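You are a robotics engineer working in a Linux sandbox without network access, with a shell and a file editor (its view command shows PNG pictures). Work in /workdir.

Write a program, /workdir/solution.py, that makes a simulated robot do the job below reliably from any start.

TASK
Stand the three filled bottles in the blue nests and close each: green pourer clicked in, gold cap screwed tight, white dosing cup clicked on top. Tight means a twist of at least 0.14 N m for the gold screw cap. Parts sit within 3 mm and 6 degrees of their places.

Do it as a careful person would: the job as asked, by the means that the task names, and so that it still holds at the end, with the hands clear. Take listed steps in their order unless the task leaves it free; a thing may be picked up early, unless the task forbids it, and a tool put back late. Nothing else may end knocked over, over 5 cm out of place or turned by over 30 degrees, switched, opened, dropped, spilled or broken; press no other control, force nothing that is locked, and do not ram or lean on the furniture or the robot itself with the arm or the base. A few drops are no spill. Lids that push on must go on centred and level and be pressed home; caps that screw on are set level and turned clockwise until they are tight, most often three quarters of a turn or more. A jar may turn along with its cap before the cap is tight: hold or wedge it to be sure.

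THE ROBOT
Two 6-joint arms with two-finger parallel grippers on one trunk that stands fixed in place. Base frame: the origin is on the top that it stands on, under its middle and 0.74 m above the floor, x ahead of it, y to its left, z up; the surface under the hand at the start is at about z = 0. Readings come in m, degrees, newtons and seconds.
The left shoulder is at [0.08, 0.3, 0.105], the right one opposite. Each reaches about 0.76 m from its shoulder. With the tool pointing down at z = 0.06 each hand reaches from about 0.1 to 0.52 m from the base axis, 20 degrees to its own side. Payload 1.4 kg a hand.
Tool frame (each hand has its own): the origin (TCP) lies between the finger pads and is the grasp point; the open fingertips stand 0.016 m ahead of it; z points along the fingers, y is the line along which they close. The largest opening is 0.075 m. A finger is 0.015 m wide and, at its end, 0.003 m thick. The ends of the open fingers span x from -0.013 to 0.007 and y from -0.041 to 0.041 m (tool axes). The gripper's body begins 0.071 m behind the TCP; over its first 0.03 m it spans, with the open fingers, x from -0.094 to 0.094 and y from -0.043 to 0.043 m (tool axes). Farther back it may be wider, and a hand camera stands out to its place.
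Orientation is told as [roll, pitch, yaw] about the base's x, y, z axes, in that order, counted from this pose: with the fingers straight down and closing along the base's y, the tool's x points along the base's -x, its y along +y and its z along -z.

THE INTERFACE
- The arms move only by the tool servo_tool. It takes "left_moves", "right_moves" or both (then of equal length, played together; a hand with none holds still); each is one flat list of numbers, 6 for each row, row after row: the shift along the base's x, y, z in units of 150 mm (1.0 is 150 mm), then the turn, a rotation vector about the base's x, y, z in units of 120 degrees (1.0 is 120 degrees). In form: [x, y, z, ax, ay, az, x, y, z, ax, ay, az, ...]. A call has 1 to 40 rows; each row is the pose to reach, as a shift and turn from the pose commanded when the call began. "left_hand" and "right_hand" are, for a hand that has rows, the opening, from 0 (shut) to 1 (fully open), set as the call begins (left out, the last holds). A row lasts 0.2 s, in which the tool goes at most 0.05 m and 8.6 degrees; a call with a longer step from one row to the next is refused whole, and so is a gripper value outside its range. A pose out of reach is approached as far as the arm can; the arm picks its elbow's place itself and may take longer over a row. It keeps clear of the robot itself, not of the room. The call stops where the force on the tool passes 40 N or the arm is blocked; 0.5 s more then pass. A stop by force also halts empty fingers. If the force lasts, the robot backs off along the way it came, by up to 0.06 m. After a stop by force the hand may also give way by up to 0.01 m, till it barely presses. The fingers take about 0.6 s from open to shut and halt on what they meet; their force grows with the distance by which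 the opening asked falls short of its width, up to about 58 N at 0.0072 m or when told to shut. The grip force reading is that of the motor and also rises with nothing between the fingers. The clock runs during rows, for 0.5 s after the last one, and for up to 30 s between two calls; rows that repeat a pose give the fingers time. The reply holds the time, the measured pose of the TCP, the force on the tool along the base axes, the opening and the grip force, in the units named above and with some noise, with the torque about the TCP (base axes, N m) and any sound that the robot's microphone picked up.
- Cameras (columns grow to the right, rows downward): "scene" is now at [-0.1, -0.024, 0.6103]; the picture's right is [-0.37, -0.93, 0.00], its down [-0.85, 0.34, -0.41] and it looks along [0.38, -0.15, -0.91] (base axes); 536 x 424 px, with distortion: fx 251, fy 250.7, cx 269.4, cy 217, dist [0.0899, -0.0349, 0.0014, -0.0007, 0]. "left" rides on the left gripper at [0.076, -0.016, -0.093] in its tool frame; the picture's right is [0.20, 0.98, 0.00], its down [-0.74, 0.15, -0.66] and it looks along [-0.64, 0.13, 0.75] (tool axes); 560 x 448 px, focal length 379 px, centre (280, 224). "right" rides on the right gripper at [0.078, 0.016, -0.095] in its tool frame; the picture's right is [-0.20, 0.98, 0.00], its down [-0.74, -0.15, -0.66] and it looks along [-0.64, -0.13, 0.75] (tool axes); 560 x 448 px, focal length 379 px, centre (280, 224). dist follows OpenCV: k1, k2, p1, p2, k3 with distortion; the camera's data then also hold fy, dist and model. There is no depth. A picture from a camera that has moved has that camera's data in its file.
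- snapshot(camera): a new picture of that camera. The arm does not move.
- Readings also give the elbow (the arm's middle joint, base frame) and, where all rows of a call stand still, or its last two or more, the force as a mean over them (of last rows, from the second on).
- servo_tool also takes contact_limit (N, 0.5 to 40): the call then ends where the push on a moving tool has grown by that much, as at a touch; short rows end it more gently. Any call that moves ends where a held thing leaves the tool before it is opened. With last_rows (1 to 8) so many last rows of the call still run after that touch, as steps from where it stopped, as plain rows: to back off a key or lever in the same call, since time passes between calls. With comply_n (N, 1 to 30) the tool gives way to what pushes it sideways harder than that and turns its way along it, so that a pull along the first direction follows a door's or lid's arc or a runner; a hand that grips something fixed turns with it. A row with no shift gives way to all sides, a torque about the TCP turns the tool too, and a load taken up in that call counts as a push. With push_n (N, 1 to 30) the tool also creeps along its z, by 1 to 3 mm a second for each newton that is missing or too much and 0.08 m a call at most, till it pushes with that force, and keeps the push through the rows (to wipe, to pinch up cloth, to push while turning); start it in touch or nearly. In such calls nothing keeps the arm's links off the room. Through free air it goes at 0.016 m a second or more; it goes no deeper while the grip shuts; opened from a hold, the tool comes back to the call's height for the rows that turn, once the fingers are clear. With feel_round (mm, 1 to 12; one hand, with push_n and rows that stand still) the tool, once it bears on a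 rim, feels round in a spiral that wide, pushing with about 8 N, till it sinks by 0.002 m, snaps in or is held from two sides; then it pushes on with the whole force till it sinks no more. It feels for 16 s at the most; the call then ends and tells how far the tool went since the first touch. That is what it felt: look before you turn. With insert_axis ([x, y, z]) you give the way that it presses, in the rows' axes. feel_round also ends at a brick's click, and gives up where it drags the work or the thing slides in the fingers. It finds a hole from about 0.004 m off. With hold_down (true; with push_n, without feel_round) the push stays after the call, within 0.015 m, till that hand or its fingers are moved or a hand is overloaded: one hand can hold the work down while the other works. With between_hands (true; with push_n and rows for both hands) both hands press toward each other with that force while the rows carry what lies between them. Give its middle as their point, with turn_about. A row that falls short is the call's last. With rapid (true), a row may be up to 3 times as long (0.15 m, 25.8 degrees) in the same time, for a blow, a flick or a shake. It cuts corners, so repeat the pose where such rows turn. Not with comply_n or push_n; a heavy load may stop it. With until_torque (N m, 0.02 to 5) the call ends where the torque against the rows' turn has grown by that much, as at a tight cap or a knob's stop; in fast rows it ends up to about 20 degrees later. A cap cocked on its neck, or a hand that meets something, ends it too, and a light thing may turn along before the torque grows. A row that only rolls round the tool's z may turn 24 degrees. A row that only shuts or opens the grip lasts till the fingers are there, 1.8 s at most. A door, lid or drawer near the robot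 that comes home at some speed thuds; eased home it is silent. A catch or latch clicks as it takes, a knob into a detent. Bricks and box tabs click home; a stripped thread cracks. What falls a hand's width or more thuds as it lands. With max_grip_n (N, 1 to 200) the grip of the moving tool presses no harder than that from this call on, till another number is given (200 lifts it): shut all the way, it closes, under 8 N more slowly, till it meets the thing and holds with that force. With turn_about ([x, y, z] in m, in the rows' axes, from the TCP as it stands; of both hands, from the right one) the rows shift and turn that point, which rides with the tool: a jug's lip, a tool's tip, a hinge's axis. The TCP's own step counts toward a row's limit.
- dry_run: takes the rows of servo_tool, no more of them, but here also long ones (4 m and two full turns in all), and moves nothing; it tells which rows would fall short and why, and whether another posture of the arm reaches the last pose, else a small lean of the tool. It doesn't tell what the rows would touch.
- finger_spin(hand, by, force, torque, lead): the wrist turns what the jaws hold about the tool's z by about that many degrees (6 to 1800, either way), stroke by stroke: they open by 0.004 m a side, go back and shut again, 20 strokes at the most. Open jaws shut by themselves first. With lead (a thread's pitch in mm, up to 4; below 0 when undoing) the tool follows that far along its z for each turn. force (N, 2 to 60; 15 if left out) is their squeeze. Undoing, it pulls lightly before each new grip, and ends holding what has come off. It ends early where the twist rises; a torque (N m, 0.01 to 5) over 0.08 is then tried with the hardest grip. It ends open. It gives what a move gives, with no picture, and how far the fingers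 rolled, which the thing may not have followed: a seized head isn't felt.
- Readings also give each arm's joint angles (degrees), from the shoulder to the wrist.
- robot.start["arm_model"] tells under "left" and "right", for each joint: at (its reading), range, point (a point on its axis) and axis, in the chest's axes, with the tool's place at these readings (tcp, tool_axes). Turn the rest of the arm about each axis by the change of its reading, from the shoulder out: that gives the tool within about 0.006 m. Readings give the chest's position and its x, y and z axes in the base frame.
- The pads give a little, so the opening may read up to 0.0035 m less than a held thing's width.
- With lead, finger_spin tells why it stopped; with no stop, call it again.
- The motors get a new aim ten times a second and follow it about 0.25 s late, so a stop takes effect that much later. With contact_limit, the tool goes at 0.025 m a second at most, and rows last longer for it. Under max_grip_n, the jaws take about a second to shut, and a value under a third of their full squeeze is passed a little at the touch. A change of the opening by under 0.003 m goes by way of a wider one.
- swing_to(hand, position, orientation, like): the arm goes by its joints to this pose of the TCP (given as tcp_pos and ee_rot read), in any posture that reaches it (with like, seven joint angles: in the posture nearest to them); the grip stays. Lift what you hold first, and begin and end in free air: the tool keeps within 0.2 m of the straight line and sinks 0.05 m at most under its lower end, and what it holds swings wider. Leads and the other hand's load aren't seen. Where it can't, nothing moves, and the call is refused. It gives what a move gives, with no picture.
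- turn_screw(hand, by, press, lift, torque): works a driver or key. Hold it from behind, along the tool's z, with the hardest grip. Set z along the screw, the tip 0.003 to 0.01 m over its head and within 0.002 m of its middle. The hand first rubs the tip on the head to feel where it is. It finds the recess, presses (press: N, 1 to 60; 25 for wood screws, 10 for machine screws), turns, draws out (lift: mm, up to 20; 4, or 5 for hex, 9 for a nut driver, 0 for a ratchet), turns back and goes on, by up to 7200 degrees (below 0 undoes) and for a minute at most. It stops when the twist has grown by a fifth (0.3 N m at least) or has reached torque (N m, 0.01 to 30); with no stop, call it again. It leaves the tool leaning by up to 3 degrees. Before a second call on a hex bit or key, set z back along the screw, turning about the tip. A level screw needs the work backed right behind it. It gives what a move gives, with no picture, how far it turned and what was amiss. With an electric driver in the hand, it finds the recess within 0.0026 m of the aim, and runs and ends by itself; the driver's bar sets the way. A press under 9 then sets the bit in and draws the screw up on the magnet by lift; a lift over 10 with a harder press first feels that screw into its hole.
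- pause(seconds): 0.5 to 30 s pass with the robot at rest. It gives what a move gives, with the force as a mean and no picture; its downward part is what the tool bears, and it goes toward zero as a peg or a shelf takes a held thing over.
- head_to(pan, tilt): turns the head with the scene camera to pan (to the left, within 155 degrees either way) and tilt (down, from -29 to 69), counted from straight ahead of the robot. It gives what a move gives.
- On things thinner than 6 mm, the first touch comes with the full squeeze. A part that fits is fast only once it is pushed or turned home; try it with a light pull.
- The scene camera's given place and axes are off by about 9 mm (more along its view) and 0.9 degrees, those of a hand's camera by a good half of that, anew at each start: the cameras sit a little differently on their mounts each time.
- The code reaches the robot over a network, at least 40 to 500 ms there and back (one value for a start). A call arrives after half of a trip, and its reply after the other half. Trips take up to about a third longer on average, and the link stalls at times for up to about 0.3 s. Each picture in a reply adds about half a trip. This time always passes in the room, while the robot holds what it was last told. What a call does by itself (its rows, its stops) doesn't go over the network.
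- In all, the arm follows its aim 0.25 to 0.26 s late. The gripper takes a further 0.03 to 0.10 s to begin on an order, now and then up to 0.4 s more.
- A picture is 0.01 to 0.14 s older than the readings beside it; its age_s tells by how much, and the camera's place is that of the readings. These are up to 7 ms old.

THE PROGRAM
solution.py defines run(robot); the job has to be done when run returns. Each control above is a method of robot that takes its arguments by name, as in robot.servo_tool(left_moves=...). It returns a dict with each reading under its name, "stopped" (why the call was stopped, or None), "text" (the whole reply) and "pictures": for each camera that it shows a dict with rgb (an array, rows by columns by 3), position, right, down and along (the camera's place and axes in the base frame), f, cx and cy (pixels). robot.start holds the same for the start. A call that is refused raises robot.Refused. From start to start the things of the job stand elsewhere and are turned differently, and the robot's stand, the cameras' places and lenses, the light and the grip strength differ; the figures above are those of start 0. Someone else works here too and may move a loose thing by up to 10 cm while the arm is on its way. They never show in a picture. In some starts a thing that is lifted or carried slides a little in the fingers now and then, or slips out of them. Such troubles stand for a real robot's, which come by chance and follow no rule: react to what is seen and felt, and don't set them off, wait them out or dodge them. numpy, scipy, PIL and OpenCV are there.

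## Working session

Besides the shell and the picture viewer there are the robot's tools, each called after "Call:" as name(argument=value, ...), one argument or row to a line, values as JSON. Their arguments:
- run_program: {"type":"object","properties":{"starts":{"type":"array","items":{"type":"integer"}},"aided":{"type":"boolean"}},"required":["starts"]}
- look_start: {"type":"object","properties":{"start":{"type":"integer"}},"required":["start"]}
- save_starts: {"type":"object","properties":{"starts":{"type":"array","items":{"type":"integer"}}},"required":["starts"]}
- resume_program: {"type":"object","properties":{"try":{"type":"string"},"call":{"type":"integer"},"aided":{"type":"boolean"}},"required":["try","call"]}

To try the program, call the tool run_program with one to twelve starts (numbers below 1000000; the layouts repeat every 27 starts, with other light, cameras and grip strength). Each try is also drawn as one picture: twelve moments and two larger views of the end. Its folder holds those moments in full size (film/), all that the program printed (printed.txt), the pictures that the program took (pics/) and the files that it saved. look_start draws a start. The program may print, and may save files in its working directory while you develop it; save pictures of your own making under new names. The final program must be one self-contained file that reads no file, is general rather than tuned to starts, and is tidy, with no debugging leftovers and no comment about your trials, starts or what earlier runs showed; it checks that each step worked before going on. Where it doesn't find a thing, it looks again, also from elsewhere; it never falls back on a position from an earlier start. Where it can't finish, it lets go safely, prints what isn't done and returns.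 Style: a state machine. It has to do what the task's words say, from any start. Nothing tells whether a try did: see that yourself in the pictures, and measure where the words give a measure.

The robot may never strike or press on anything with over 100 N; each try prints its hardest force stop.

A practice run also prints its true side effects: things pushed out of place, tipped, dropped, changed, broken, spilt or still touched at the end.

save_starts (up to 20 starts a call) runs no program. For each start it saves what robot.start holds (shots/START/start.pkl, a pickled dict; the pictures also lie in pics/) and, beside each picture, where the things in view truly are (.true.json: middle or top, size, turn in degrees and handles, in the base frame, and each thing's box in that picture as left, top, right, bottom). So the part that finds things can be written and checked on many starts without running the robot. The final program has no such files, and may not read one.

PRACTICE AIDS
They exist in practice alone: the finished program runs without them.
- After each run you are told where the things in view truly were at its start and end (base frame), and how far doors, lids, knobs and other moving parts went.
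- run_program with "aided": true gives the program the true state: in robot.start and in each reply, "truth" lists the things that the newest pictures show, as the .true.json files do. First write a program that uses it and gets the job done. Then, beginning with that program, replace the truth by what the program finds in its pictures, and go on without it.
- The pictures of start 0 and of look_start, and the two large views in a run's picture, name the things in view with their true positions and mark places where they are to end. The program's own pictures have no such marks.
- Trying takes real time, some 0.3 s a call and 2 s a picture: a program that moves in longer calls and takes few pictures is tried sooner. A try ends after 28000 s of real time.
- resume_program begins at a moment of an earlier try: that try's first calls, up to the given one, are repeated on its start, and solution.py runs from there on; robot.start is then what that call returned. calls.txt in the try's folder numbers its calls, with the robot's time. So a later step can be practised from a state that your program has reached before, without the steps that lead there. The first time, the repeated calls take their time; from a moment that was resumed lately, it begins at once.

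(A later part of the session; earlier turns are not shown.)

Call:
run_program(
  starts=[41,44,45,46,47,48,50,51,52,53],
)

```text
start 41: the program ran to its end; ended at 1270 s after 714 calls; force stops 0; side effects: none; picture: runs/030_start41/film.png
truly, at the start (base frame, m): filled amber bottle middle [0.196, -0.015, 0.047], turned -100.0 degrees; filled amber bottle middle [0.197, 0.092, 0.047], turned -92.0 degrees; filled amber bottle middle [0.125, -0.039, 0.047], turned -113.0 degrees; green pourer middle [0.073, -0.457, 0.013], turned -175.0 degrees; gold screw cap middle [0.139, -0.451, 0.016], turned -175.0 degrees; white dosing cup middle [0.204, -0.445, 0.017], turned -175.0 degrees; green pourer middle [0.079, -0.523, 0.013], turned -175.0 degrees; gold screw cap middle [0.145, -0.517, 0.016], turned -175.0 degrees; white dosing cup middle [0.211, -0.511, 0.017], turned -175.0 degrees; green pourer middle [0.085, -0.589, 0.013], turned -175.0 degrees; gold screw cap middle [0.151, -0.582, 0.016], turned -175.0 degrees; white dosing cup middle [0.217, -0.576, 0.017], turned -175.0 degrees; grey closure tray middle [0.145, -0.517, 0.006], turned -85.0 degrees
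truly, at the end (base frame, m): filled amber bottle middle [0.194, -0.1, 0.055], turned -136.0 degrees; filled amber bottle middle [0.195, -0.2, 0.055], turned -137.0 degrees; filled amber bottle middle [0.194, -0.3, 0.055], turned 179.0 degrees; white dosing cup middle [0.194, -0.3, 0.103], turned -147.0 degrees; white dosing cup middle [0.195, -0.2, 0.103], turned -102.0 degrees; white dosing cup middle [0.194, -0.1, 0.103], turned -76.0 degrees; grey closure tray middle [0.145, -0.517, 0.006], turned -85.0 degrees; leaflet middle [0.403, -0.271, 0.133], turned -96.0 degrees
pick: stopped in row 11 (right hand): the held thing left the tool; the commanded pose is now the measured one
All three bottles stand closed in their nests.

start 44: the program ran to its end; ended at 1032 s after 688 calls; force stops 0; side effects: none; picture: runs/030_start44/film.png
truly, at the start (base frame, m): filled amber bottle middle [0.147, -0.009, 0.047], turned -102.0 degrees; filled amber bottle middle [0.27, 0.098, 0.047], turned -135.0 degrees; filled amber bottle middle [0.234, 0.034, 0.047], turned -104.0 degrees; green pourer middle [0.018, -0.462, 0.013], turned -161.0 degrees; gold screw cap middle [0.081, -0.44, 0.016], turned -161.0 degrees; green pourer middle [0.04, -0.524, 0.013], turned -161.0 degrees; gold screw cap middle [0.102, -0.503, 0.016], turned -161.0 degrees; white dosing cup middle [0.165, -0.481, 0.017], turned -161.0 degrees; green pourer middle [0.062, -0.587, 0.013], turned -161.0 degrees; gold screw cap middle [0.124, -0.565, 0.016], turned -161.0 degrees; white dosing cup middle [0.186, -0.543, 0.017], turned -161.0 degrees; leaflet middle [0.453, -0.159, 0.133], turned -78.0 degrees; grey closure tray middle [0.102, -0.503, 0.006],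 turned -71.0 degrees
truly, at the end (base frame, m): filled amber bottle middle [0.194, -0.3, 0.055], turned 155.0 degrees; filled amber bottle middle [0.195, -0.101, 0.055], turned -154.0 degrees; filled amber bottle middle [0.194, -0.2, 0.055], turned -146.0 degrees; white dosing cup middle [0.194, -0.3, 0.103], turned -99.0 degrees; white dosing cup middle [0.194, -0.2, 0.103], turned -77.0 degrees; white dosing cup middle [0.195, -0.101, 0.103], turned -52.0 degrees; grey closure tray middle [0.102, -0.503, 0.006], turned -71.0 degrees; leaflet middle [0.453, -0.159, 0.133], turned -78.0 degrees
All three bottles stand closed in their nests.

start 45: the program ran to its end; ended at 1048 s after 692 calls; force stops 0; side effects: none; picture: runs/030_start45/film.png
truly, at the start (base frame, m): filled amber bottle middle [0.288, -0.013, 0.047], turned -53.0 degrees; filled amber bottle middle [0.222, 0.021, 0.047], turned -90.0 degrees; filled amber bottle middle [0.228, 0.078, 0.047], turned -120.0 degrees; green pourer middle [0.105, -0.504, 0.013], turned -147.0 degrees; white dosing cup middle [0.216, -0.433, 0.017], turned -147.0 degrees; green pourer middle [0.14, -0.56, 0.013], turned -147.0 degrees; gold screw cap middle [0.196, -0.524, 0.016], turned -147.0 degrees; green pourer middle [0.175, -0.615, 0.013], turned -147.0 degrees; gold screw cap middle [0.231, -0.58, 0.016], turned -147.0 degrees; leaflet middle [0.499, -0.183, 0.133], turned -97.0 degrees; grey closure tray middle [0.196, -0.524, 0.006], turned -57.0 degrees
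truly, at the end (base frame, m): filled amber bottle middle [0.195, -0.201, 0.055], turned -90.0 degrees; filled amber bottle middle [0.195, -0.3, 0.055], turned 157.0 degrees; filled amber bottle middle [0.195, -0.1, 0.055], turned -144.0 degrees; white dosing cup middle [0.195, -0.3, 0.103], turned -123.0 degrees; white dosing cup middle [0.195, -0.201, 0.103], turned -83.0 degrees; white dosing cup middle [0.195, -0.1, 0.103], turned -60.0 degrees; grey closure tray middle [0.196, -0.524, 0.006], turned -57.0 degrees
All three bottles stand closed in their nests.

start 46: the program ran to its end; ended at 1276 s after 650 calls; force stops 0; side effects: none; picture: runs/030_start46/film.png
truly, at the start (base frame, m): filled amber bottle middle [0.32, -0.03, 0.047], turned -78.0 degrees; filled amber bottle middle [0.293, 0.051, 0.047], turned -130.0 degrees; filled amber bottle middle [0.056, -0.079, 0.047], turned -55.0 degrees; green pourer middle [0.033, -0.45, 0.013], turned 177.0 degrees; gold screw cap middle [0.099, -0.453, 0.016], turned 177.0 degrees; white dosing cup middle [0.165, -0.457, 0.017], turned 177.0 degrees; green pourer middle [0.03, -0.516, 0.013], turned 177.0 degrees; gold screw cap middle [0.096, -0.519, 0.016], turned 177.0 degrees; white dosing cup middle [0.162, -0.522, 0.017], turned 177.0 degrees; green pourer middle [0.027, -0.582, 0.013], turned 177.0 degrees; gold screw cap middle [0.092, -0.585, 0.016], turned 177.0 degrees; white dosing cup middle [0.158, -0.588, 0.017], turned 177.0 degrees; leaflet middle [0.417, -0.328, 0.133], turned -82.0 degrees; grey closure tray middle [0.096, -0.519, 0.006], turned -93.0 degrees
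truly, at the end (base frame, m): filled amber bottle middle [0.195, -0.201, 0.055], turned -137.0 degrees; filled amber bottle middle [0.195, -0.1, 0.055], turned -158.0 degrees; filled amber bottle middle [0.196, -0.301, 0.055], turned -69.0 degrees; white dosing cup middle [0.196, -0.301, 0.103], turned -142.0 degrees; white dosing cup middle [0.195, -0.201, 0.103], turned -94.0 degrees; grey closure tray middle [0.096, -0.519, 0.006], turned -93.0 degrees; leaflet middle [0.417, -0.328, 0.133], turned -82.0 degrees
All three bottles stand closed in their nests.

start 47: the program ran to its end; ended at 1093 s after 708 calls; force stops 0; side effects: none; picture: runs/030_start47/film.png
truly, at the start (base frame, m): filled amber bottle middle [0.239, 0.087, 0.047], turned -99.0 degrees; filled amber bottle middle [0.17, 0.162, 0.047], turned -162.0 degrees; filled amber bottle middle [0.163, 0.093, 0.047], turned -107.0 degrees; green pourer middle [0.083, -0.453, 0.013], turned -178.0 degrees; gold screw cap middle [0.149, -0.45, 0.016], turned -178.0 degrees; white dosing cup middle [0.215, -0.447, 0.017], turned -178.0 degrees; green pourer middle [0.086, -0.519, 0.013], turned -178.0 degrees; gold screw cap middle [0.152, -0.516, 0.016], turned -178.0 degrees; white dosing cup middle [0.218, -0.513, 0.017], turned -178.0 degrees; green pourer middle [0.088, -0.584, 0.013], turned -178.0 degrees; gold screw cap middle [0.154, -0.582, 0.016], turned -178.0 degrees; white dosing cup middle [0.22, -0.579, 0.017], turned -178.0 degrees; grey closure tray middle [0.152, -0.516, 0.006], turned -88.0 degrees
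truly, at the end (base frame, m): filled amber bottle middle [0.195, -0.2, 0.055], turned -125.0 degrees; filled amber bottle middle [0.195, -0.3, 0.055], turned 133.0 degrees; white dosing cup middle [0.195, -0.3, 0.103], turned -150.0 degrees; white dosing cup middle [0.195, -0.2, 0.103], turned -104.0 degrees; grey closure tray middle [0.152, -0.516, 0.006], turned -88.0 degrees; leaflet middle [0.424, -0.225, 0.133], turned -87.0 degrees
All three bottles stand closed in their nests.

start 48: the program ran to its end; ended at 1069 s after 651 calls; force stops 0; side effects: none; picture: runs/030_start48/film.png
truly, at the start (base frame, m): filled amber bottle middle [0.13, -0.014, 0.047], turned -76.0 degrees; filled amber bottle middle [0.202, 0.132, 0.047], turned -162.0 degrees; filled amber bottle middle [0.074, 0.07, 0.047], turned -56.0 degrees; green pourer middle [0.122, -0.441, 0.013], turned 164.0 degrees; gold screw cap middle [0.185, -0.46, 0.016], turned 164.0 degrees; white dosing cup middle [0.248, -0.479, 0.017], turned 164.0 degrees; green pourer middle [0.103, -0.504, 0.013], turned 164.0 degrees; gold screw cap middle [0.166, -0.523, 0.016], turned 164.0 degrees; white dosing cup middle [0.23, -0.542, 0.017], turned 164.0 degrees; green pourer middle [0.084, -0.568, 0.013], turned 164.0 degrees; gold screw cap middle [0.148, -0.586, 0.016], turned 164.0 degrees; white dosing cup middle [0.211, -0.605, 0.017], turned 164.0 degrees; grey closure tray middle [0.166, -0.523, 0.006], turned -106.0 degrees
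truly, at the end (base frame, m): filled amber bottle middle [0.195, -0.3, 0.055], turned -163.0 degrees; filled amber bottle middle [0.195, -0.2, 0.055], turned -119.0 degrees; white dosing cup middle [0.195, -0.3, 0.103], turned -139.0 degrees; white dosing cup middle [0.195, -0.2, 0.103], turned -115.0 degrees; grey closure tray middle [0.166, -0.523, 0.006], turned -106.0 degrees; leaflet middle [0.451, -0.251, 0.133], turned -79.0 degrees
All three bottles stand closed in their nests.

start 50: the program ran to its end; ended at 997 s after 668 calls; force stops 0; side effects: none; picture: runs/030_start50/film.png
truly, at the start (base frame, m): filled amber bottle middle [0.287, 0.018, 0.047], turned -96.0 degrees; filled amber bottle middle [0.206, 0.016, 0.047], turned -154.0 degrees; filled amber bottle middle [0.055, 0.072, 0.047], turned -80.0 degrees; green pourer middle [0.077, -0.469, 0.013], turned -164.0 degrees; gold screw cap middle [0.141, -0.45, 0.016], turned -164.0 degrees; white dosing cup middle [0.204, -0.432, 0.017], turned -164.0 degrees; green pourer middle [0.096, -0.532, 0.013], turned -164.0 degrees; gold screw cap middle [0.159, -0.513, 0.016], turned -164.0 degrees; white dosing cup middle [0.222, -0.495, 0.017], turned -164.0 degrees; green pourer middle [0.114, -0.595, 0.013], turned -164.0 degrees; gold screw cap middle [0.177, -0.577, 0.016], turned -164.0 degrees; white dosing cup middle [0.241, -0.558, 0.017], turned -164.0 degrees; grey closure tray middle [0.159, -0.513, 0.006], turned -74.0 degrees; leaflet middle [0.466, -0.12, 0.133], turned -82.0 degrees
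truly, at the end (base frame, m): filled amber bottle middle [0.195, -0.199, 0.055], turned -138.0 degrees; filled amber bottle middle [0.194, -0.3, 0.055], turned 178.0 degrees; filled amber bottle middle [0.194, -0.1, 0.055], turned -138.0 degrees; white dosing cup middle [0.194, -0.3, 0.103], turned -138.0 degrees; white dosing cup middle [0.195, -0.199, 0.103], turned -95.0 degrees; white dosing cup middle [0.194, -0.1, 0.103], turned -70.0 degrees; grey closure tray middle [0.159, -0.513, 0.006], turned -74.0 degrees
All three bottles stand closed in their nests.

start 51: the program ran to its end; ended at 1194 s after 723 calls; force stops 0; side effects: none; picture: runs/030_start51/film.png
truly, at the start (base frame, m): filled amber bottle middle [0.265, -0.006, 0.047], turned -44.0 degrees; filled amber bottle middle [0.228, 0.162, 0.047], turned -122.0 degrees; filled amber bottle middle [0.176, 0.066, 0.047], turned -91.0 degrees; green pourer middle [0.052, -0.457, 0.013], turned 173.0 degrees; gold screw cap middle [0.118, -0.465, 0.016], turned 173.0 degrees; white dosing cup middle [0.183, -0.473, 0.017], turned 173.0 degrees; green pourer middle [0.044, -0.522, 0.013], turned 173.0 degrees; gold screw cap middle [0.11, -0.53, 0.016], turned 173.0 degrees; white dosing cup middle [0.175, -0.538, 0.017], turned 173.0 degrees; green pourer middle [0.036, -0.588, 0.013], turned 173.0 degrees; gold screw cap middle [0.102, -0.596, 0.016], turned 173.0 degrees; white dosing cup middle [0.168, -0.604, 0.017], turned 173.0 degrees; leaflet middle [0.464, -0.217, 0.133], turned -79.0 degrees; grey closure tray middle [0.11, -0.53, 0.006], turned -97.0 degrees
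truly, at the end (base frame, m): filled amber bottle middle [0.194, -0.1, 0.055], turned -158.0 degrees; filled amber bottle middle [0.195, -0.2, 0.055], turned -136.0 degrees; white dosing cup middle [0.195, -0.3, 0.103], turned -145.0 degrees; white dosing cup middle [0.195, -0.2, 0.103], turned -98.0 degrees; white dosing cup middle [0.194, -0.1, 0.103], turned -70.0 degrees; grey closure tray middle [0.11, -0.53, 0.006], turned -97.0 degrees; leaflet middle [0.464, -0.217, 0.133], turned -79.0 degrees
All three bottles stand closed in their nests.

start 52: the program ran to its end; ended at 1148 s after 687 calls; force stops 0; side effects: none; picture: runs/030_start52/film.png
truly, at the start (base frame, m): filled amber bottle middle [0.02, -0.474, 0.047], turned 102.0 degrees; filled amber bottle middle [0.116, -0.537, 0.047], turned 68.0 degrees; filled amber bottle middle [0.291, -0.412, 0.047], turned 106.0 degrees; green pourer middle [0.246, -0.048, 0.013], turned -16.0 degrees; gold screw cap middle [0.182, -0.029, 0.016], turned -16.0 degrees; white dosing cup middle [0.119, -0.011, 0.017], turned -16.0 degrees; green pourer middle [0.264, 0.016, 0.013], turned -16.0 degrees; gold screw cap middle [0.201, 0.034, 0.016], turned -16.0 degrees; white dosing cup middle [0.137, 0.052, 0.017], turned -16.0 degrees; green pourer middle [0.282, 0.079, 0.013], turned -16.0 degrees; gold screw cap middle [0.219, 0.098, 0.016], turned -16.0 degrees; white dosing cup middle [0.155, 0.116, 0.017], turned -16.0 degrees; grey closure tray middle [0.201, 0.034, 0.006], turned 74.0 degrees
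truly, at the end (base frame, m): filled amber bottle middle [0.155, -0.15, 0.055], turned -113.0 degrees; filled amber bottle middle [0.156, -0.25, 0.055], turned 156.0 degrees; filled amber bottle middle [0.155, -0.35, 0.055], turned 90.0 degrees; white dosing cup middle [0.156, -0.25, 0.103], turned -83.0 degrees; white dosing cup middle [0.155, -0.35, 0.103], turned -138.0 degrees; white dosing cup middle [0.155, -0.15, 0.103], turned -53.0 degrees; leaflet middle [-0.145, -0.378, 0.133], turned 96.0 degrees
tighten: a pose is out of reach
All three bottles stand closed in their nests.

start 53: the program ran to its end; ended at 810 s after 563 calls; force stops 0; side effects: none; picture: runs/030_start53/film.png
truly, at the start (base frame, m): filled amber bottle middle [0.25, -0.016, 0.047], turned -40.0 degrees; filled amber bottle middle [0.08, 0.139, 0.047], turned -158.0 degrees; filled amber bottle middle [0.161, -0.003, 0.047], turned -88.0 degrees; green pourer middle [0.157, -0.446, 0.013], turned 180.0 degrees; gold screw cap middle [0.223, -0.446, 0.016], turned 180.0 degrees; white dosing cup middle [0.289, -0.446, 0.017], turned 180.0 degrees; green pourer middle [0.157, -0.512, 0.013], turned 180.0 degrees; gold screw cap middle [0.223, -0.512, 0.016], turned 180.0 degrees; white dosing cup middle [0.289, -0.512, 0.017], turned 180.0 degrees; green pourer middle [0.157, -0.578, 0.013], turned 180.0 degrees; gold screw cap middle [0.223, -0.578, 0.016], turned 180.0 degrees; white dosing cup middle [0.289, -0.578, 0.017], turned 180.0 degrees; grey closure tray middle [0.223, -0.512, 0.006], turned -90.0 degrees; leaflet middle [0.396, -0.074, 0.133], turned -92.0 degrees
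truly, at the end (base frame, m): filled amber bottle middle [0.195, -0.2, 0.055], turned -69.0 degrees; filled amber bottle middle [0.08, 0.139, 0.047], turned -158.0 degrees; filled amber bottle middle [0.195, -0.3, 0.055], turned 156.0 degrees; white dosing cup middle [0.195, -0.3, 0.103], turned -145.0 degrees; white dosing cup middle [0.195, -0.2, 0.103], turned -110.0 degrees; green pourer middle [0.157, -0.578, 0.013], turned 180.0 degrees; gold screw cap middle [0.223, -0.578, 0.016], turned 180.0 degrees; white dosing cup middle [0.289, -0.578, 0.017], turned 180.0 degrees; grey closure tray middle [0.223, -0.512, 0.006], turned -90.0 degrees
Not done: nest 1 lacks its bottle, pourer, screw cap, dosing cup
```

View /workdir/runs/030_start53/film.png

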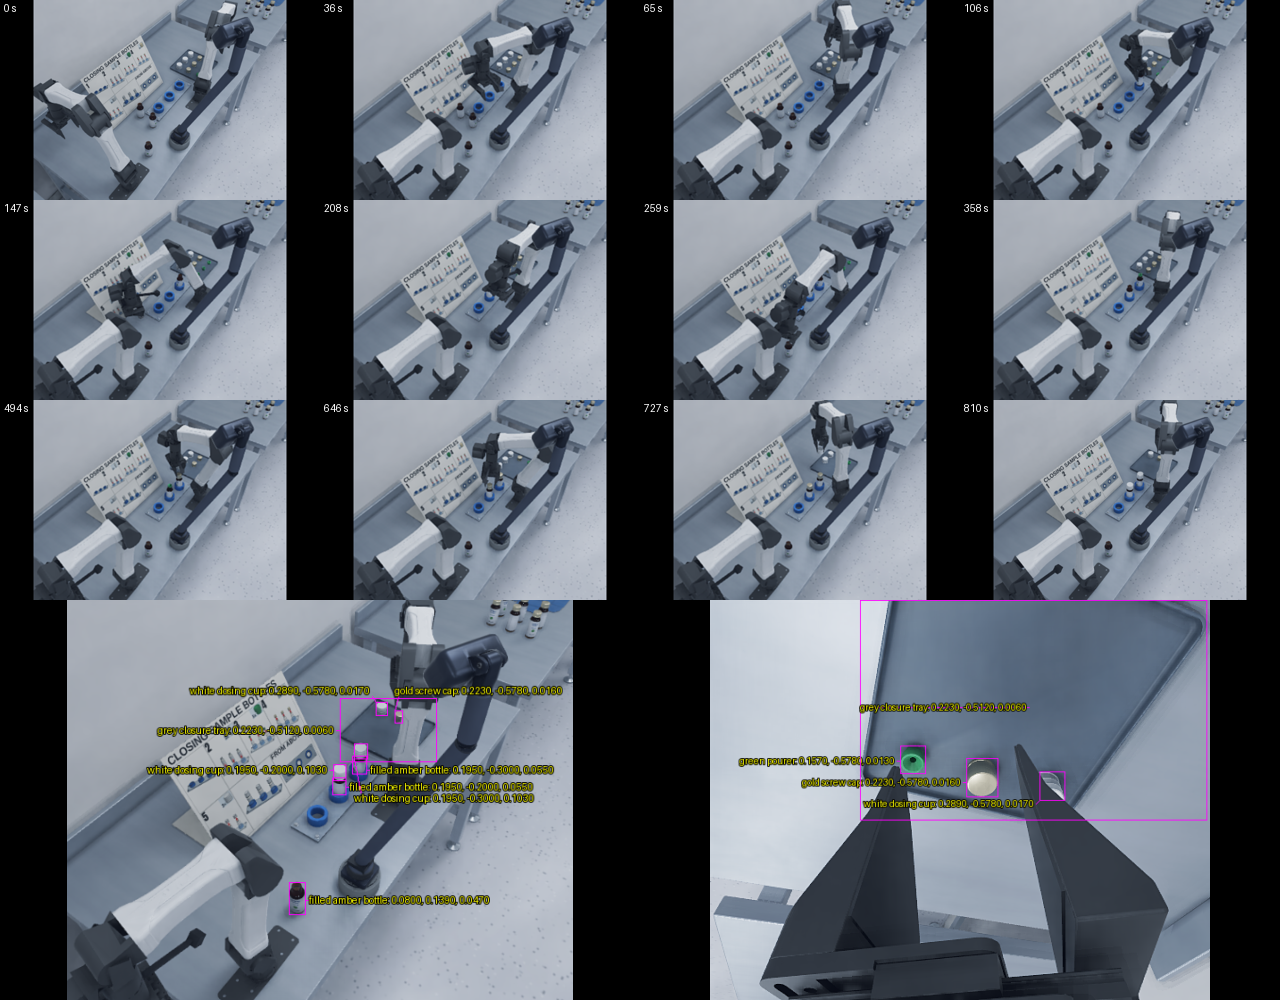

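```bash
cd /workdir && cat dev/calls.py | head -40; cat dev/pics.py; ls runs/030_start53; ls runs/030_start53/pics | head -80; cat dev/harness.py
```

```text
import sys;sys.path[:0]=['/workdir/dev','/workdir/src']
import pickle,numpy as np
from p5_job import *
np.set_printoptions(precision=1,suppress=True,linewidth=200)
log=pickle.load(open(sys.argv[1]+'/rec.pkl','rb'))
ch=Chain(sys.argv[4] if sys.argv[4:] else 'right');h='right' if ch.side<0 else 'left'
for i in range(int(sys.argv[2]),int(sys.argv[3])+1):
    n,kw,d=log[i]
    if n=='snapshot':continue
    t=d.get('text','')
    s=''
    if h+'_tcp_pos' in d:
        q=ch.joints(*read_pose(d,h));s=f"q{deg(q)} r{ch.bearing(d[h+'_tcp_pos'])[0]:.3f} z{d[h+'_tcp_pos'][2]:.3f}"
    ex=' | '.join(l for l in t.split('\n') if not re.match(r'(time_s|left_|right_|chest|head)',l))
    print(i,n,len(kw.get(h+'_moves',[]))//6,s,ex[:330])
"""pics.py RUN call call ... -> m2.png (the pictures taken at or just before these calls)"""
import sys
from rec import *
L=load(sys.argv[1]);T=[]
for c in map(int,sys.argv[2:]):
    while not L[c][2].get('pictures') or L[c][1].get('peek') and False:c-=1
    p=list(L[c][2]['pictures'].values())[-1];im=cv2.imread(p['file']);cv2.putText(im,str(c),(3,18),0,.7,(255,0,255),2);T.append(im)
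cols=min(len(T),3)
while len(T)%cols:T.append(T[0]*0)
cv2.imwrite('m2.png',np.vstack([np.hstack(T[i:i+cols]) for i in range(0,len(T),cols)]))
calls.txt
film
film.png
pics
printed.txt
solution.py
000_left.json
000_left.png
000_right.json
000_right.png
000_scene.json
000_scene.png
009_right.json
009_right.png
011_right.json
011_right.png
014_right.json
014_right.png
016_right.json
016_right.png
018_right.json
018_right.png
021_right.json
021_right.png
023_right.json
023_right.png
025_right.json
025_right.png
028_right.json
028_right.png
030_right.json
030_right.png
033_right.json
033_right.png
035_right.json
035_right.png
038_right.json
038_right.png
041_right.json
041_right.png
043_right.json
043_right.png
045_right.json
045_right.png
048_right.json
048_right.png
050_right.json
050_right.png
053_right.json
053_right.png
060_right.json
060_right.png
062_right.json
062_right.png
067_right.json
067_right.png
076_right.json
076_right.png
081_right.json
081_right.png
086_right.json
086_right.png
092_right.json
092_right.png
111_right.json
111_right.png
118_right.json
118_right.png
120_right.json
120_right.png
127_right.json
127_right.png
133_right.json
133_right.png
138_right.json
138_right.png
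152_right.json
152_right.png
160_right.json
160_right.png
164_right.json
164_right.png
171_right.json
171_right.png
175_right.json
175_right.png
"""Practice harness: runs src/ with tracing and a recorder."""
import sys,traceback,re;sys.path[:0]=['/workdir/dev','/workdir/src']
import numpy as np,p5_job as J
from p5_job import *
from rec import Rec,things
np.set_printoptions(precision=1,suppress=True,linewidth=200)
LOG=open('trace.txt','w');R=None
def truth_near(job,word,p):
    for n,kw,d in R.log[::-1]:
        T=[t for t in things(d) if word in t['name']]
        if n=='snapshot':
            if not T:return ''
            t=min(T,key=lambda t:norm(np.array(t['centre'])-p));return f"T[{word} {t['centre']} yaw{t['yaw']:.0f} tilt{t['tilt']} z{t['foot_top_z'][0]}]"
    return ''
W=dict(bottle='amber',pourer='pourer',cap='gold',cup='dosing')
def trace(job,what,*a):
    if what=='gauge':
        G[0]=a[0];return
    arm=job.arm;tcp,rot=arm.pose;t=next((d['time_s'] for n,kw,d in R.log[::-1] if 'time_s' in d),0);o=''
    if callable(what) and what.__name__=='choose':R.dump()
    if callable(what): o=f"== {what.__name__} {job.part.name if job.part else ''} tcp{tcp*1e3} "+' '.join(f'{k}{len(job.loose(k))}' for k in W)
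    elif what=='target': o=f"  target {a[0].shape.kind} m{a[0].match:.2f} s{a[0].seen:.2f} rel nest {(a[1]-job.nest.foot)*1e3}"
    elif what in('grasp','gripped'):
        f=a[0];c=job.calibration;o=f"  {what} m{f.match:.2f} s{f.seen:.2f} moved {(c.place_of(f)-a[1])*1e3} in tool {(c.place_of(f)-tcp)@rot*1e3} op {arm.opening} yaw {deg(job.yaw-arm.chain.bearing(tcp)[1]):.0f} pitch {deg(job.pitch):.0f} r {arm.chain.bearing(tcp)[0]:.3f}"
    elif what=='align': o=f"  align m{G[0].match:.2f} err {(a[0]-tcp)@rot*1e3} held {job.held.in_tool()[0]*1e3} ax{deg(job.held.in_tool()[1][:2])} yaw {deg(job.yaw-arm.chain.bearing(tcp)[1]):.0f} r {arm.chain.bearing(tcp)[0]:.3f} z {job.held.height*1e3:.1f} "+truth_near(job,W[job.part.kind],tcp)
    elif what in('lower','wiggled','pressed'):
        f=(tcp+rot@job.held.in_tool()[0] if job.held else tcp)-a[1];o=f"  {what} {a[0]*1e3:.1f} foot {f[2]*1e3:.1f} off{(f@tool_down(job.yaw))[:2]*1e3} F{arm.wrench[:3]} snaps {arm.snaps}"
    elif what=='mounted': o=f"  mounted m{a[0].match:.2f} {(a[1]-a[2])*1e3} own {(job.calibration.place_of(a[0])-a[2])*1e3} "+truth_near(job,W[job.part.kind],a[1])
    elif what=='range': o=f"  range {deg(np.array(a)-arm.chain.bearing(tcp)[1])}"
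    elif what=='turned':
        o=f"  turned side {a[0]} yaw {deg(job.yaw):.0f} Tz {arm.wrench[5]:.2f} F{arm.wrench[:3]@rot} off {(tcp-job.spot)@tool_down(job.yaw)*1e3} op {arm.opening}"
        if R.start.get('truth') and PEEK:
            R.snapshot(camera=arm.hand);R.log[-1][1]['peek']=1;g,b=(nearest(w,tcp) for w in('gold','amber'))
            if g and b:o+=f" T rel {(b['yaw']-g['yaw'])%360:.0f} bottle {b['yaw']:.0f} tilt {b['tilt']} z {g['foot_top_z'][0]}"
    else: o=f"  {what} {a}"
    print(f'{len(R.log)-1:4d} {t:5.0f} {o}',file=LOG,flush=True)
G=[None]
def nearest(word,p):
    return min([t for t in things(R.log[-1][2]) if word in t['name']],key=lambda t:norm(np.array(t['centre'])-p),default=None)
PEEK=False
J.trace=trace
def run(robot):
    global R
    R=Rec(robot)
    import builtins
    def both(*a,**k): builtins.print(*a,**k);builtins.print('!!',*a,file=LOG,flush=True)
    J.print=both
    try: J.run(R)
    except Exception: both(traceback.format_exc()[-1200:])
    for i,(n,kw,d) in enumerate(R.log):
        for l in d.get('text','').split('\n'):
            if l.startswith('heard') and 'snap' not in l: both('call',i,l)
    R.dump()
```

```bash
cd /workdir && head -c 600 runs/030_start53/calls.txt; echo; ls runs/030_start53/pics/*.png | xargs -n1 basename | tr '\n' ' '; cat > dev/sheet.py <<'E'
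"""sheet.py RUNDIR call call ... -> dev/m2.png"""
import sys,glob,cv2,numpy as np
T=[]
for c in sys.argv[2:]:
    for f in sorted(glob.glob(f'{sys.argv[1]}/pics/{int(c):03d}_*.png')):
        im=cv2.resize(cv2.imread(f),(420,336));cv2.putText(im,c,(3,18),0,.7,(255,0,255),2);T.append(im)
cols=min(len(T),4)
while len(T)%cols:T.append(T[0]*0)
cv2.imwrite('/workdir/dev/m2.png',np.vstack([np.hstack(T[i:i+cols]) for i in range(0,len(T),cols)]))
E
python dev/sheet.py runs/030_start53 23 25 28 30 33 50 60 62 120 127 133 138 171 175
```

```text
1 4.2 s servo_tool
2 6.8 s servo_tool
3 8.0 s servo_tool
4 10.5 s servo_tool
5 14.3 s servo_tool
6 15.5 s servo_tool
7 15.6 s snapshot
8 17.4 s servo_tool
9 17.5 s snapshot
10 19.4 s servo_tool
11 19.5 s snapshot
12 21.3 s servo_tool
13 21.4 s snapshot
14 23.3 s servo_tool
15 23.4 s snapshot
16 25.2 s servo_tool
17 25.3 s snapshot
18 27.2 s servo_tool
19 27.3 s snapshot
20 29.1 s servo_tool
21 29.2 s snapshot
22 31.1 s servo_tool
23 31.2 s snapshot
24 36.0 s servo_tool
25 36.1 s snapshot
26 38.4 s servo_tool
27 38.5 s snapshot
28 40.7 s servo_tool
29 40.8 s snapshot
30 43.1 s servo_tool
31 43.
000_left.png 000_right.png 000_scene.png 009_right.png 011_right.png 014_right.png 016_right.png 018_right.png 021_right.png 023_right.png 025_right.png 028_right.png 030_right.png 033_right.png 035_right.png 038_right.png 041_right.png 043_right.png 045_right.png 048_right.png 050_right.png 053_right.png 060_right.png 062_right.png 067_right.png 076_right.png 081_right.png 086_right.png 092_right.png 111_right.png 118_right.png 120_right.png 127_right.png 133_right.png 138_right.png 152_right.png 160_right.png 164_right.png 171_right.png 175_right.png 182_right.png 186_right.png 193_right.png 197_right.png 204_right.png 208_right.png 215_right.png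 219_right.png 226_right.png 230_right.png 236_right.png 241_right.png 247_right.png 251_right.png 258_right.png 265_right.png 267_right.png 271_right.png 276_right.png 282_right.png 287_right.png 297_right.png 302_right.png 304_right.png 308_right.png 314_right.png 318_right.png 323_right.png 329_right.png 338_right.png 343_right.png 346_right.png 351_right.png 356_right.png 360_right.png 371_right.png 435_right.png 441_right.png 443_right.png 447_right.png 454_right.png 459_right.png 469_right.png 528_right.png 534_right.png 536_right.png 542_right.png 549_right.png 554_right.png 559_right.png 564_right.png 576_right.png 583_right.png 585_right.png 590_right.png 596_right.png 601_right.png 613_right.png 
```

View /workdir/dev/m2.png

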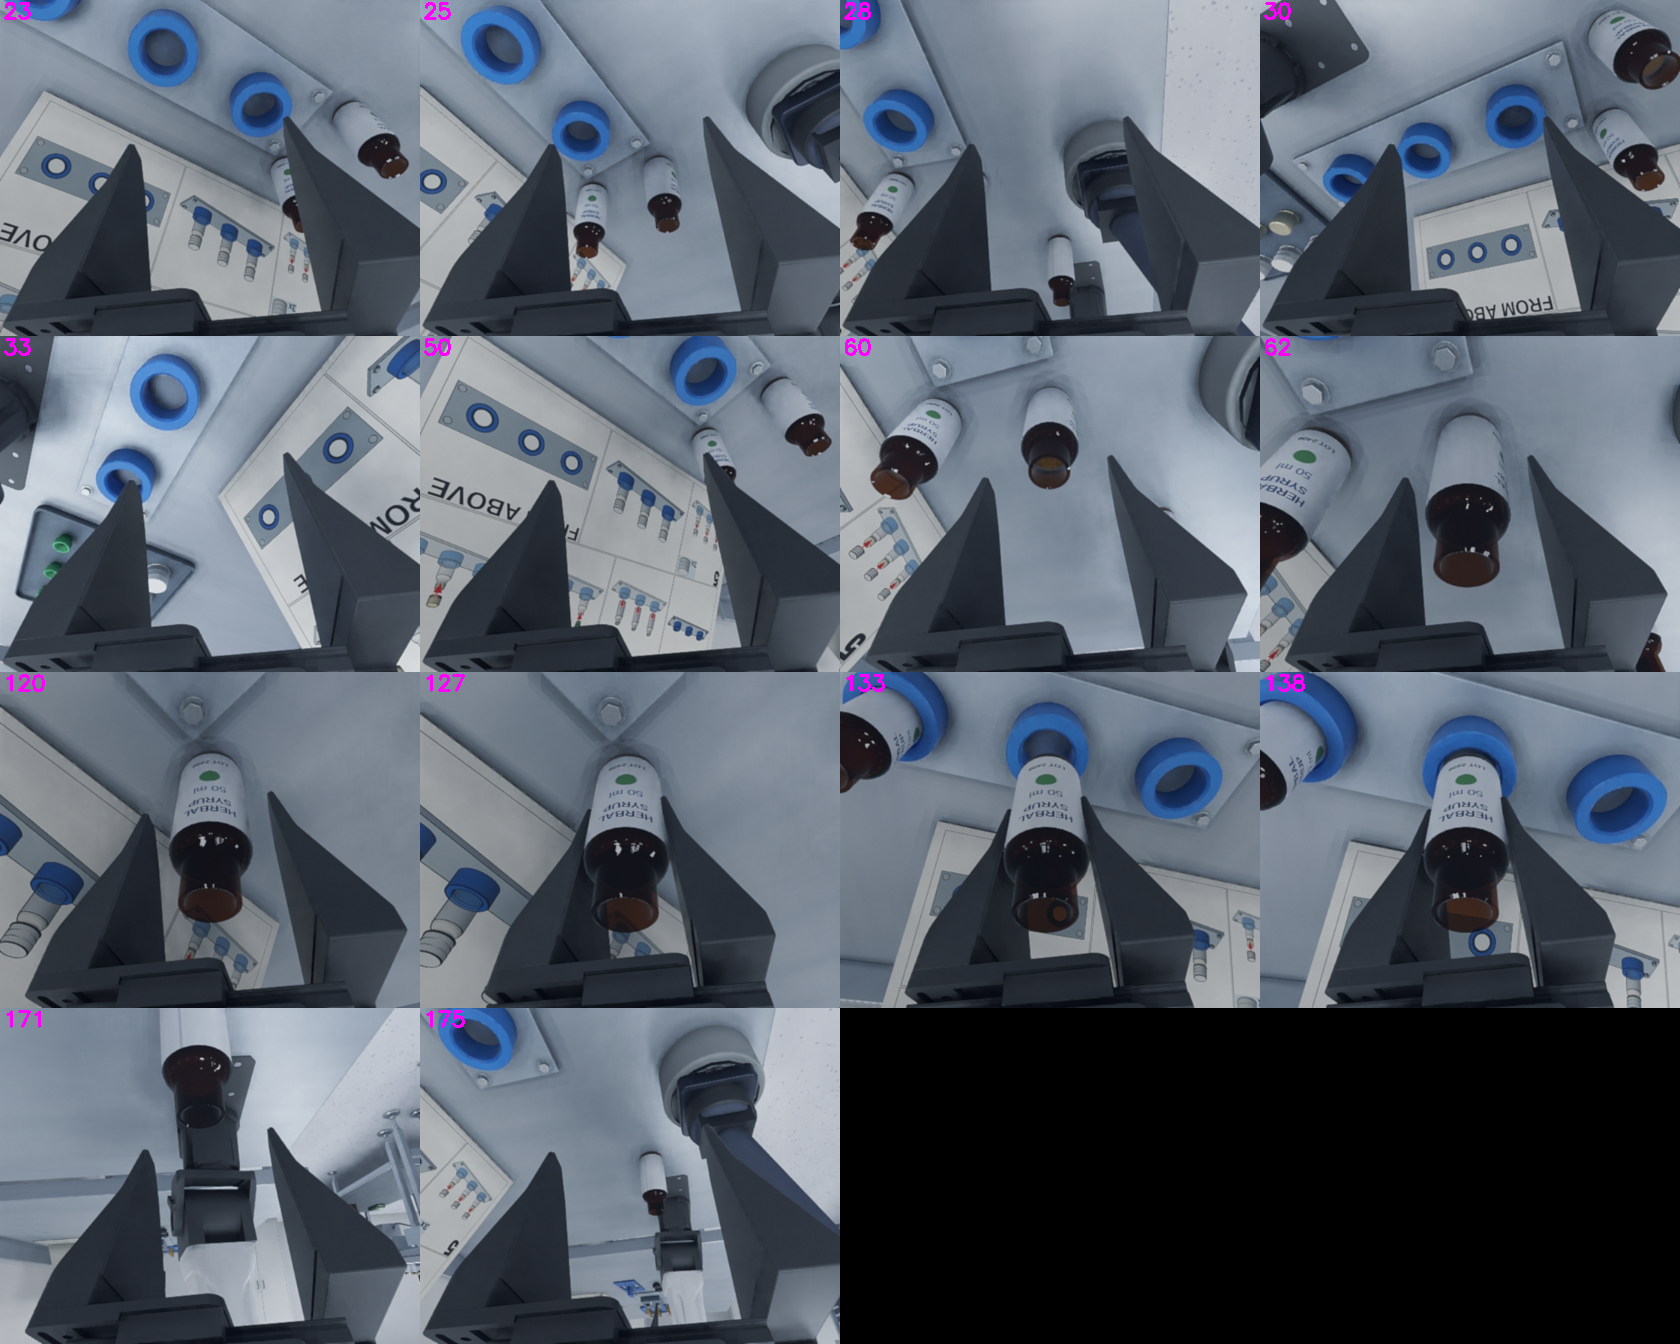

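```bash
cd /workdir && cat runs/030_start53/pics/171_right.json; echo; cat dev/rec.py; cat dev/v7.py | head -50; cat runs/030_start41/printed.txt; grep -n "left the tool" -r runs/030_start41/calls.txt | head; ls runs/030_start41/pics/*.png | xargs -n1 basename | tr '\n' ' '
```

```text
{"position": [0.087, 0.0464, 0.1676], "right": [-0.9946, -0.1019, 0.019], "down": [-0.0108, 0.2838, 0.9588], "along": [-0.1032, 0.9534, -0.2835], "f": 379.3, "cx": 280.0, "cy": 224.0, "age_s": 0.023}
"""Practice-only recorder: wraps the robot, logs calls and replies (pictures stay in pics/)."""
import pickle,copy,json,glob,os,cv2,numpy as np
def strip(d):
    d=dict(d);d['pictures']={c:{k:v for k,v in p.items() if k!='rgb'} for c,p in d.get('pictures',{}).items()};return d
class Rec:
    def __init__(s,robot): s._r=robot;s.start=robot.start;s.Refused=robot.Refused;s.log=[('start',{},strip(robot.start))]
    def __getattr__(s,n):
        def f(**kw):
            try: d=getattr(s._r,n)(**kw)
            except s.Refused as e: s.log.append((n,kw,dict(refused=str(e),pictures={})));raise
            s.log.append((n,kw,strip(d)));return d
        return f
    def dump(s): pickle.dump(s.log,open('rec.pkl','wb'))
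def load(run):
    run='/workdir/runs/'+os.path.basename(run.rstrip('/'));L=pickle.load(open(run+'/rec.pkl','rb'))
    F={c:iter(sorted(glob.glob(f'{run}/pics/*_{c}.png'),key=lambda f:int(os.path.basename(f).split('_')[0]))) for c in('left','right','scene')}
    for n,kw,d in L:
        for c,p in d['pictures'].items(): p['file']=next(F[c],None)
    return L
def rgb(p): return cv2.imread(p['file'])[...,::-1].copy()
def things(d):
    t=d.get('truth') or [];return t['things'] if isinstance(t,dict) else t
import sys,time,pickle;sys.path[:0]=['/workdir/src']
from p3_calib import *
from rec import *
from multiprocessing import Pool
np.set_printoptions(precision=2,suppress=True,linewidth=170)
WORD=dict(bottle='amber',pourer='pourer',cap='gold',cup='dosing')
RUNS=['018_start15','018_start25']+[f'019_start{i}' for i in(1,3,5,8,16,20,22,26)]
def prep(run):
    L=load(run);S=[d for n,kw,d in L if n=='snapshot'][:-1];h=list(S[0]['pictures'])[0];cal=Calibration(Chain(h),h,L[0][2]);P=[]
    for d in S:
        p=d['pictures'][h];p['rgb']=rgb(p);x=Picture(p);x.q=cal.joints_of(p);P.append(x)
    cal.learn_mount(P,.075)
    for x in P: cal.hide_fingers(x,.075)
    T={tuple(t['centre']):k for n,kw,d in L for t in things(d) for k,w in WORD.items() if w in t['name']}
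    return cal,P,T
def one(run):
    cal,P,T=prep(run);t0=time.time();th=map_out(cal,P);r=cal.adjust(th);o=f'{run} t={time.time()-t0:.0f} n={len(r)} res {np.percentile(r,[50,90,100])} off {deg(cal.values[1:13])} {cal.values[13:]*1e3}\n  '
    dz={k:[] for k in SHAPES}
    for t in sorted(th,key=lambda t:t.kind):
        c=[np.array(x[:2]) for x,k in T.items() if k==t.kind];e=min((t.foot[:2]-x for x in c),key=norm) if c else t.foot[:2]
        o+=f'{t.kind[:3]}{len(t.fits)}({e[0]*1e3:.0f},{e[1]*1e3:.0f},{t.foot[2]*1e3:.0f}) '
        for f in t.fits:
            pl,ax=cal.camera(f.picture.q);dz[t.kind].append((norm(f.middle)/norm(t.foot+UP*t.shape.middle-pl)-1)*100)
    return o+'\n   depth% '+' '.join(f'{k} {np.median(v):.1f}+-{np.std(v):.1f}' for k,v in dz.items())
if __name__=='__main__':
    for o in Pool(2).map(one,sys.argv[1:] or RUNS):print(o)
pick: stopped in row 11 (right hand): the held thing left the tool; the commanded pose is now the measured one
All three bottles stand closed in their nests.
000_left.png 000_right.png 000_scene.png 009_right.png 011_right.png 014_right.png 016_right.png 019_right.png 021_right.png 024_right.png 026_right.png 029_right.png 032_right.png 034_right.png 037_right.png 039_right.png 042_right.png 044_right.png 047_right.png 049_right.png 052_right.png 055_right.png 062_right.png 065_right.png 070_right.png 079_right.png 086_right.png 088_right.png 095_right.png 103_right.png 108_right.png 122_right.png 129_right.png 132_right.png 136_right.png 143_right.png 146_right.png 159_right.png 166_right.png 168_right.png 174_right.png 178_right.png 183_right.png 189_right.png 192_right.png 205_right.png 212_right.png 214_right.png 218_right.png 223_right.png 228_right.png 231_right.png 240_right.png 247_right.png 249_right.png 254_right.png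 260_right.png 262_right.png 268_right.png 276_right.png 281_right.png 291_right.png 297_right.png 299_right.png 304_right.png 311_right.png 316_right.png 322_right.png 327_right.png 336_right.png 343_right.png 345_right.png 349_right.png 355_right.png 358_right.png 363_right.png 368_right.png 383_right.png 439_right.png 445_right.png 447_right.png 452_right.png 457_right.png 462_right.png 468_right.png 473_right.png 488_right.png 550_right.png 557_right.png 559_right.png 563_right.png 570_right.png 575_right.png 578_right.png 589_right.png 648_right.png 654_right.png 656_right.png 662_right.png 667_right.png 672_right.png 684_right.png 689_right.png 691_right.png 695_right.png 702_right.png 705_right.png 710_right.png 713_right.png 727_right.png 733_right.png 735_right.png 742_right.png 749_right.png 754_right.png 757_right.png 771_right.png 
```

View /workdir/runs/030_start41/film.png

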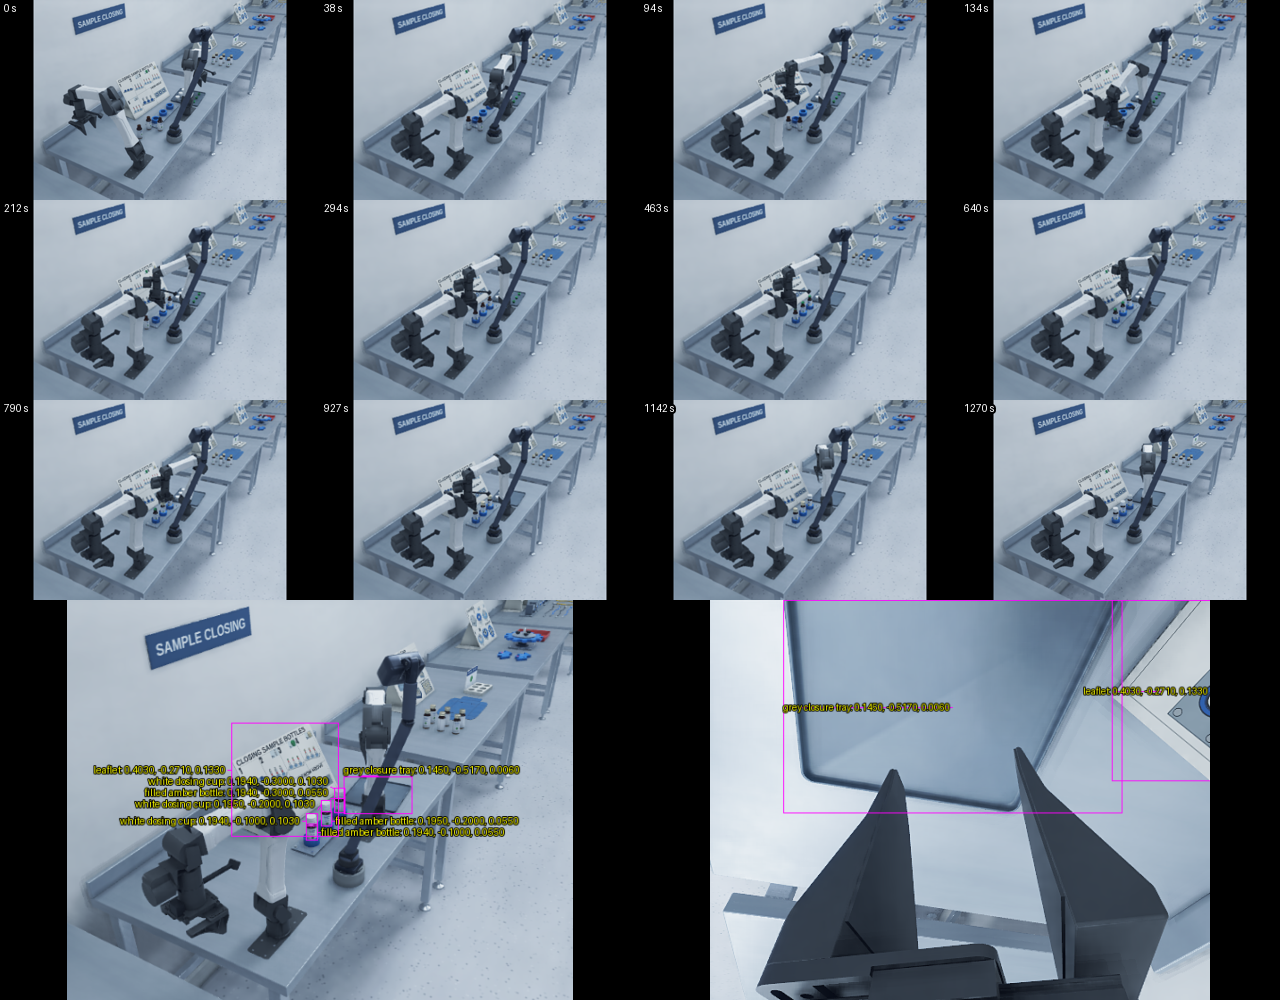

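```bash
cd /workdir && python dev/sheet.py runs/030_start41 62 65 70 79 86 88 95 103; sed -n 50,80p runs/030_start41/calls.txt | tr '\n' ';'
```

```text
50 99.9 s snapshot;51 101.9 s servo_tool;52 103.2 s servo_tool;53 106.5 s servo_tool;54 106.9 s snapshot;55 110.3 s servo_tool;56 111.6 s servo_tool;57 113.5 s servo_tool;58 115.0 s servo_tool;59 115.4 s dry_run;60 117.1 s servo_tool;61 119.4 s servo_tool;62 119.8 s snapshot;63 120.9 s dry_run;64 122.8 s servo_tool;65 124.9 s servo_tool;66 126.2 s servo_tool;67 126.6 s snapshot;68 129.8 s servo_tool;69 130.2 s snapshot;70 132.3 s servo_tool;71 133.6 s servo_tool;72 134.9 s servo_tool;73 136.2 s servo_tool;74 139.5 s servo_tool;75 139.9 s snapshot;76 143.1 s servo_tool;77 143.6 s dry_run;78 146.3 s servo_tool;79 149.6 s servo_tool;80 151.3 s servo_tool;
```

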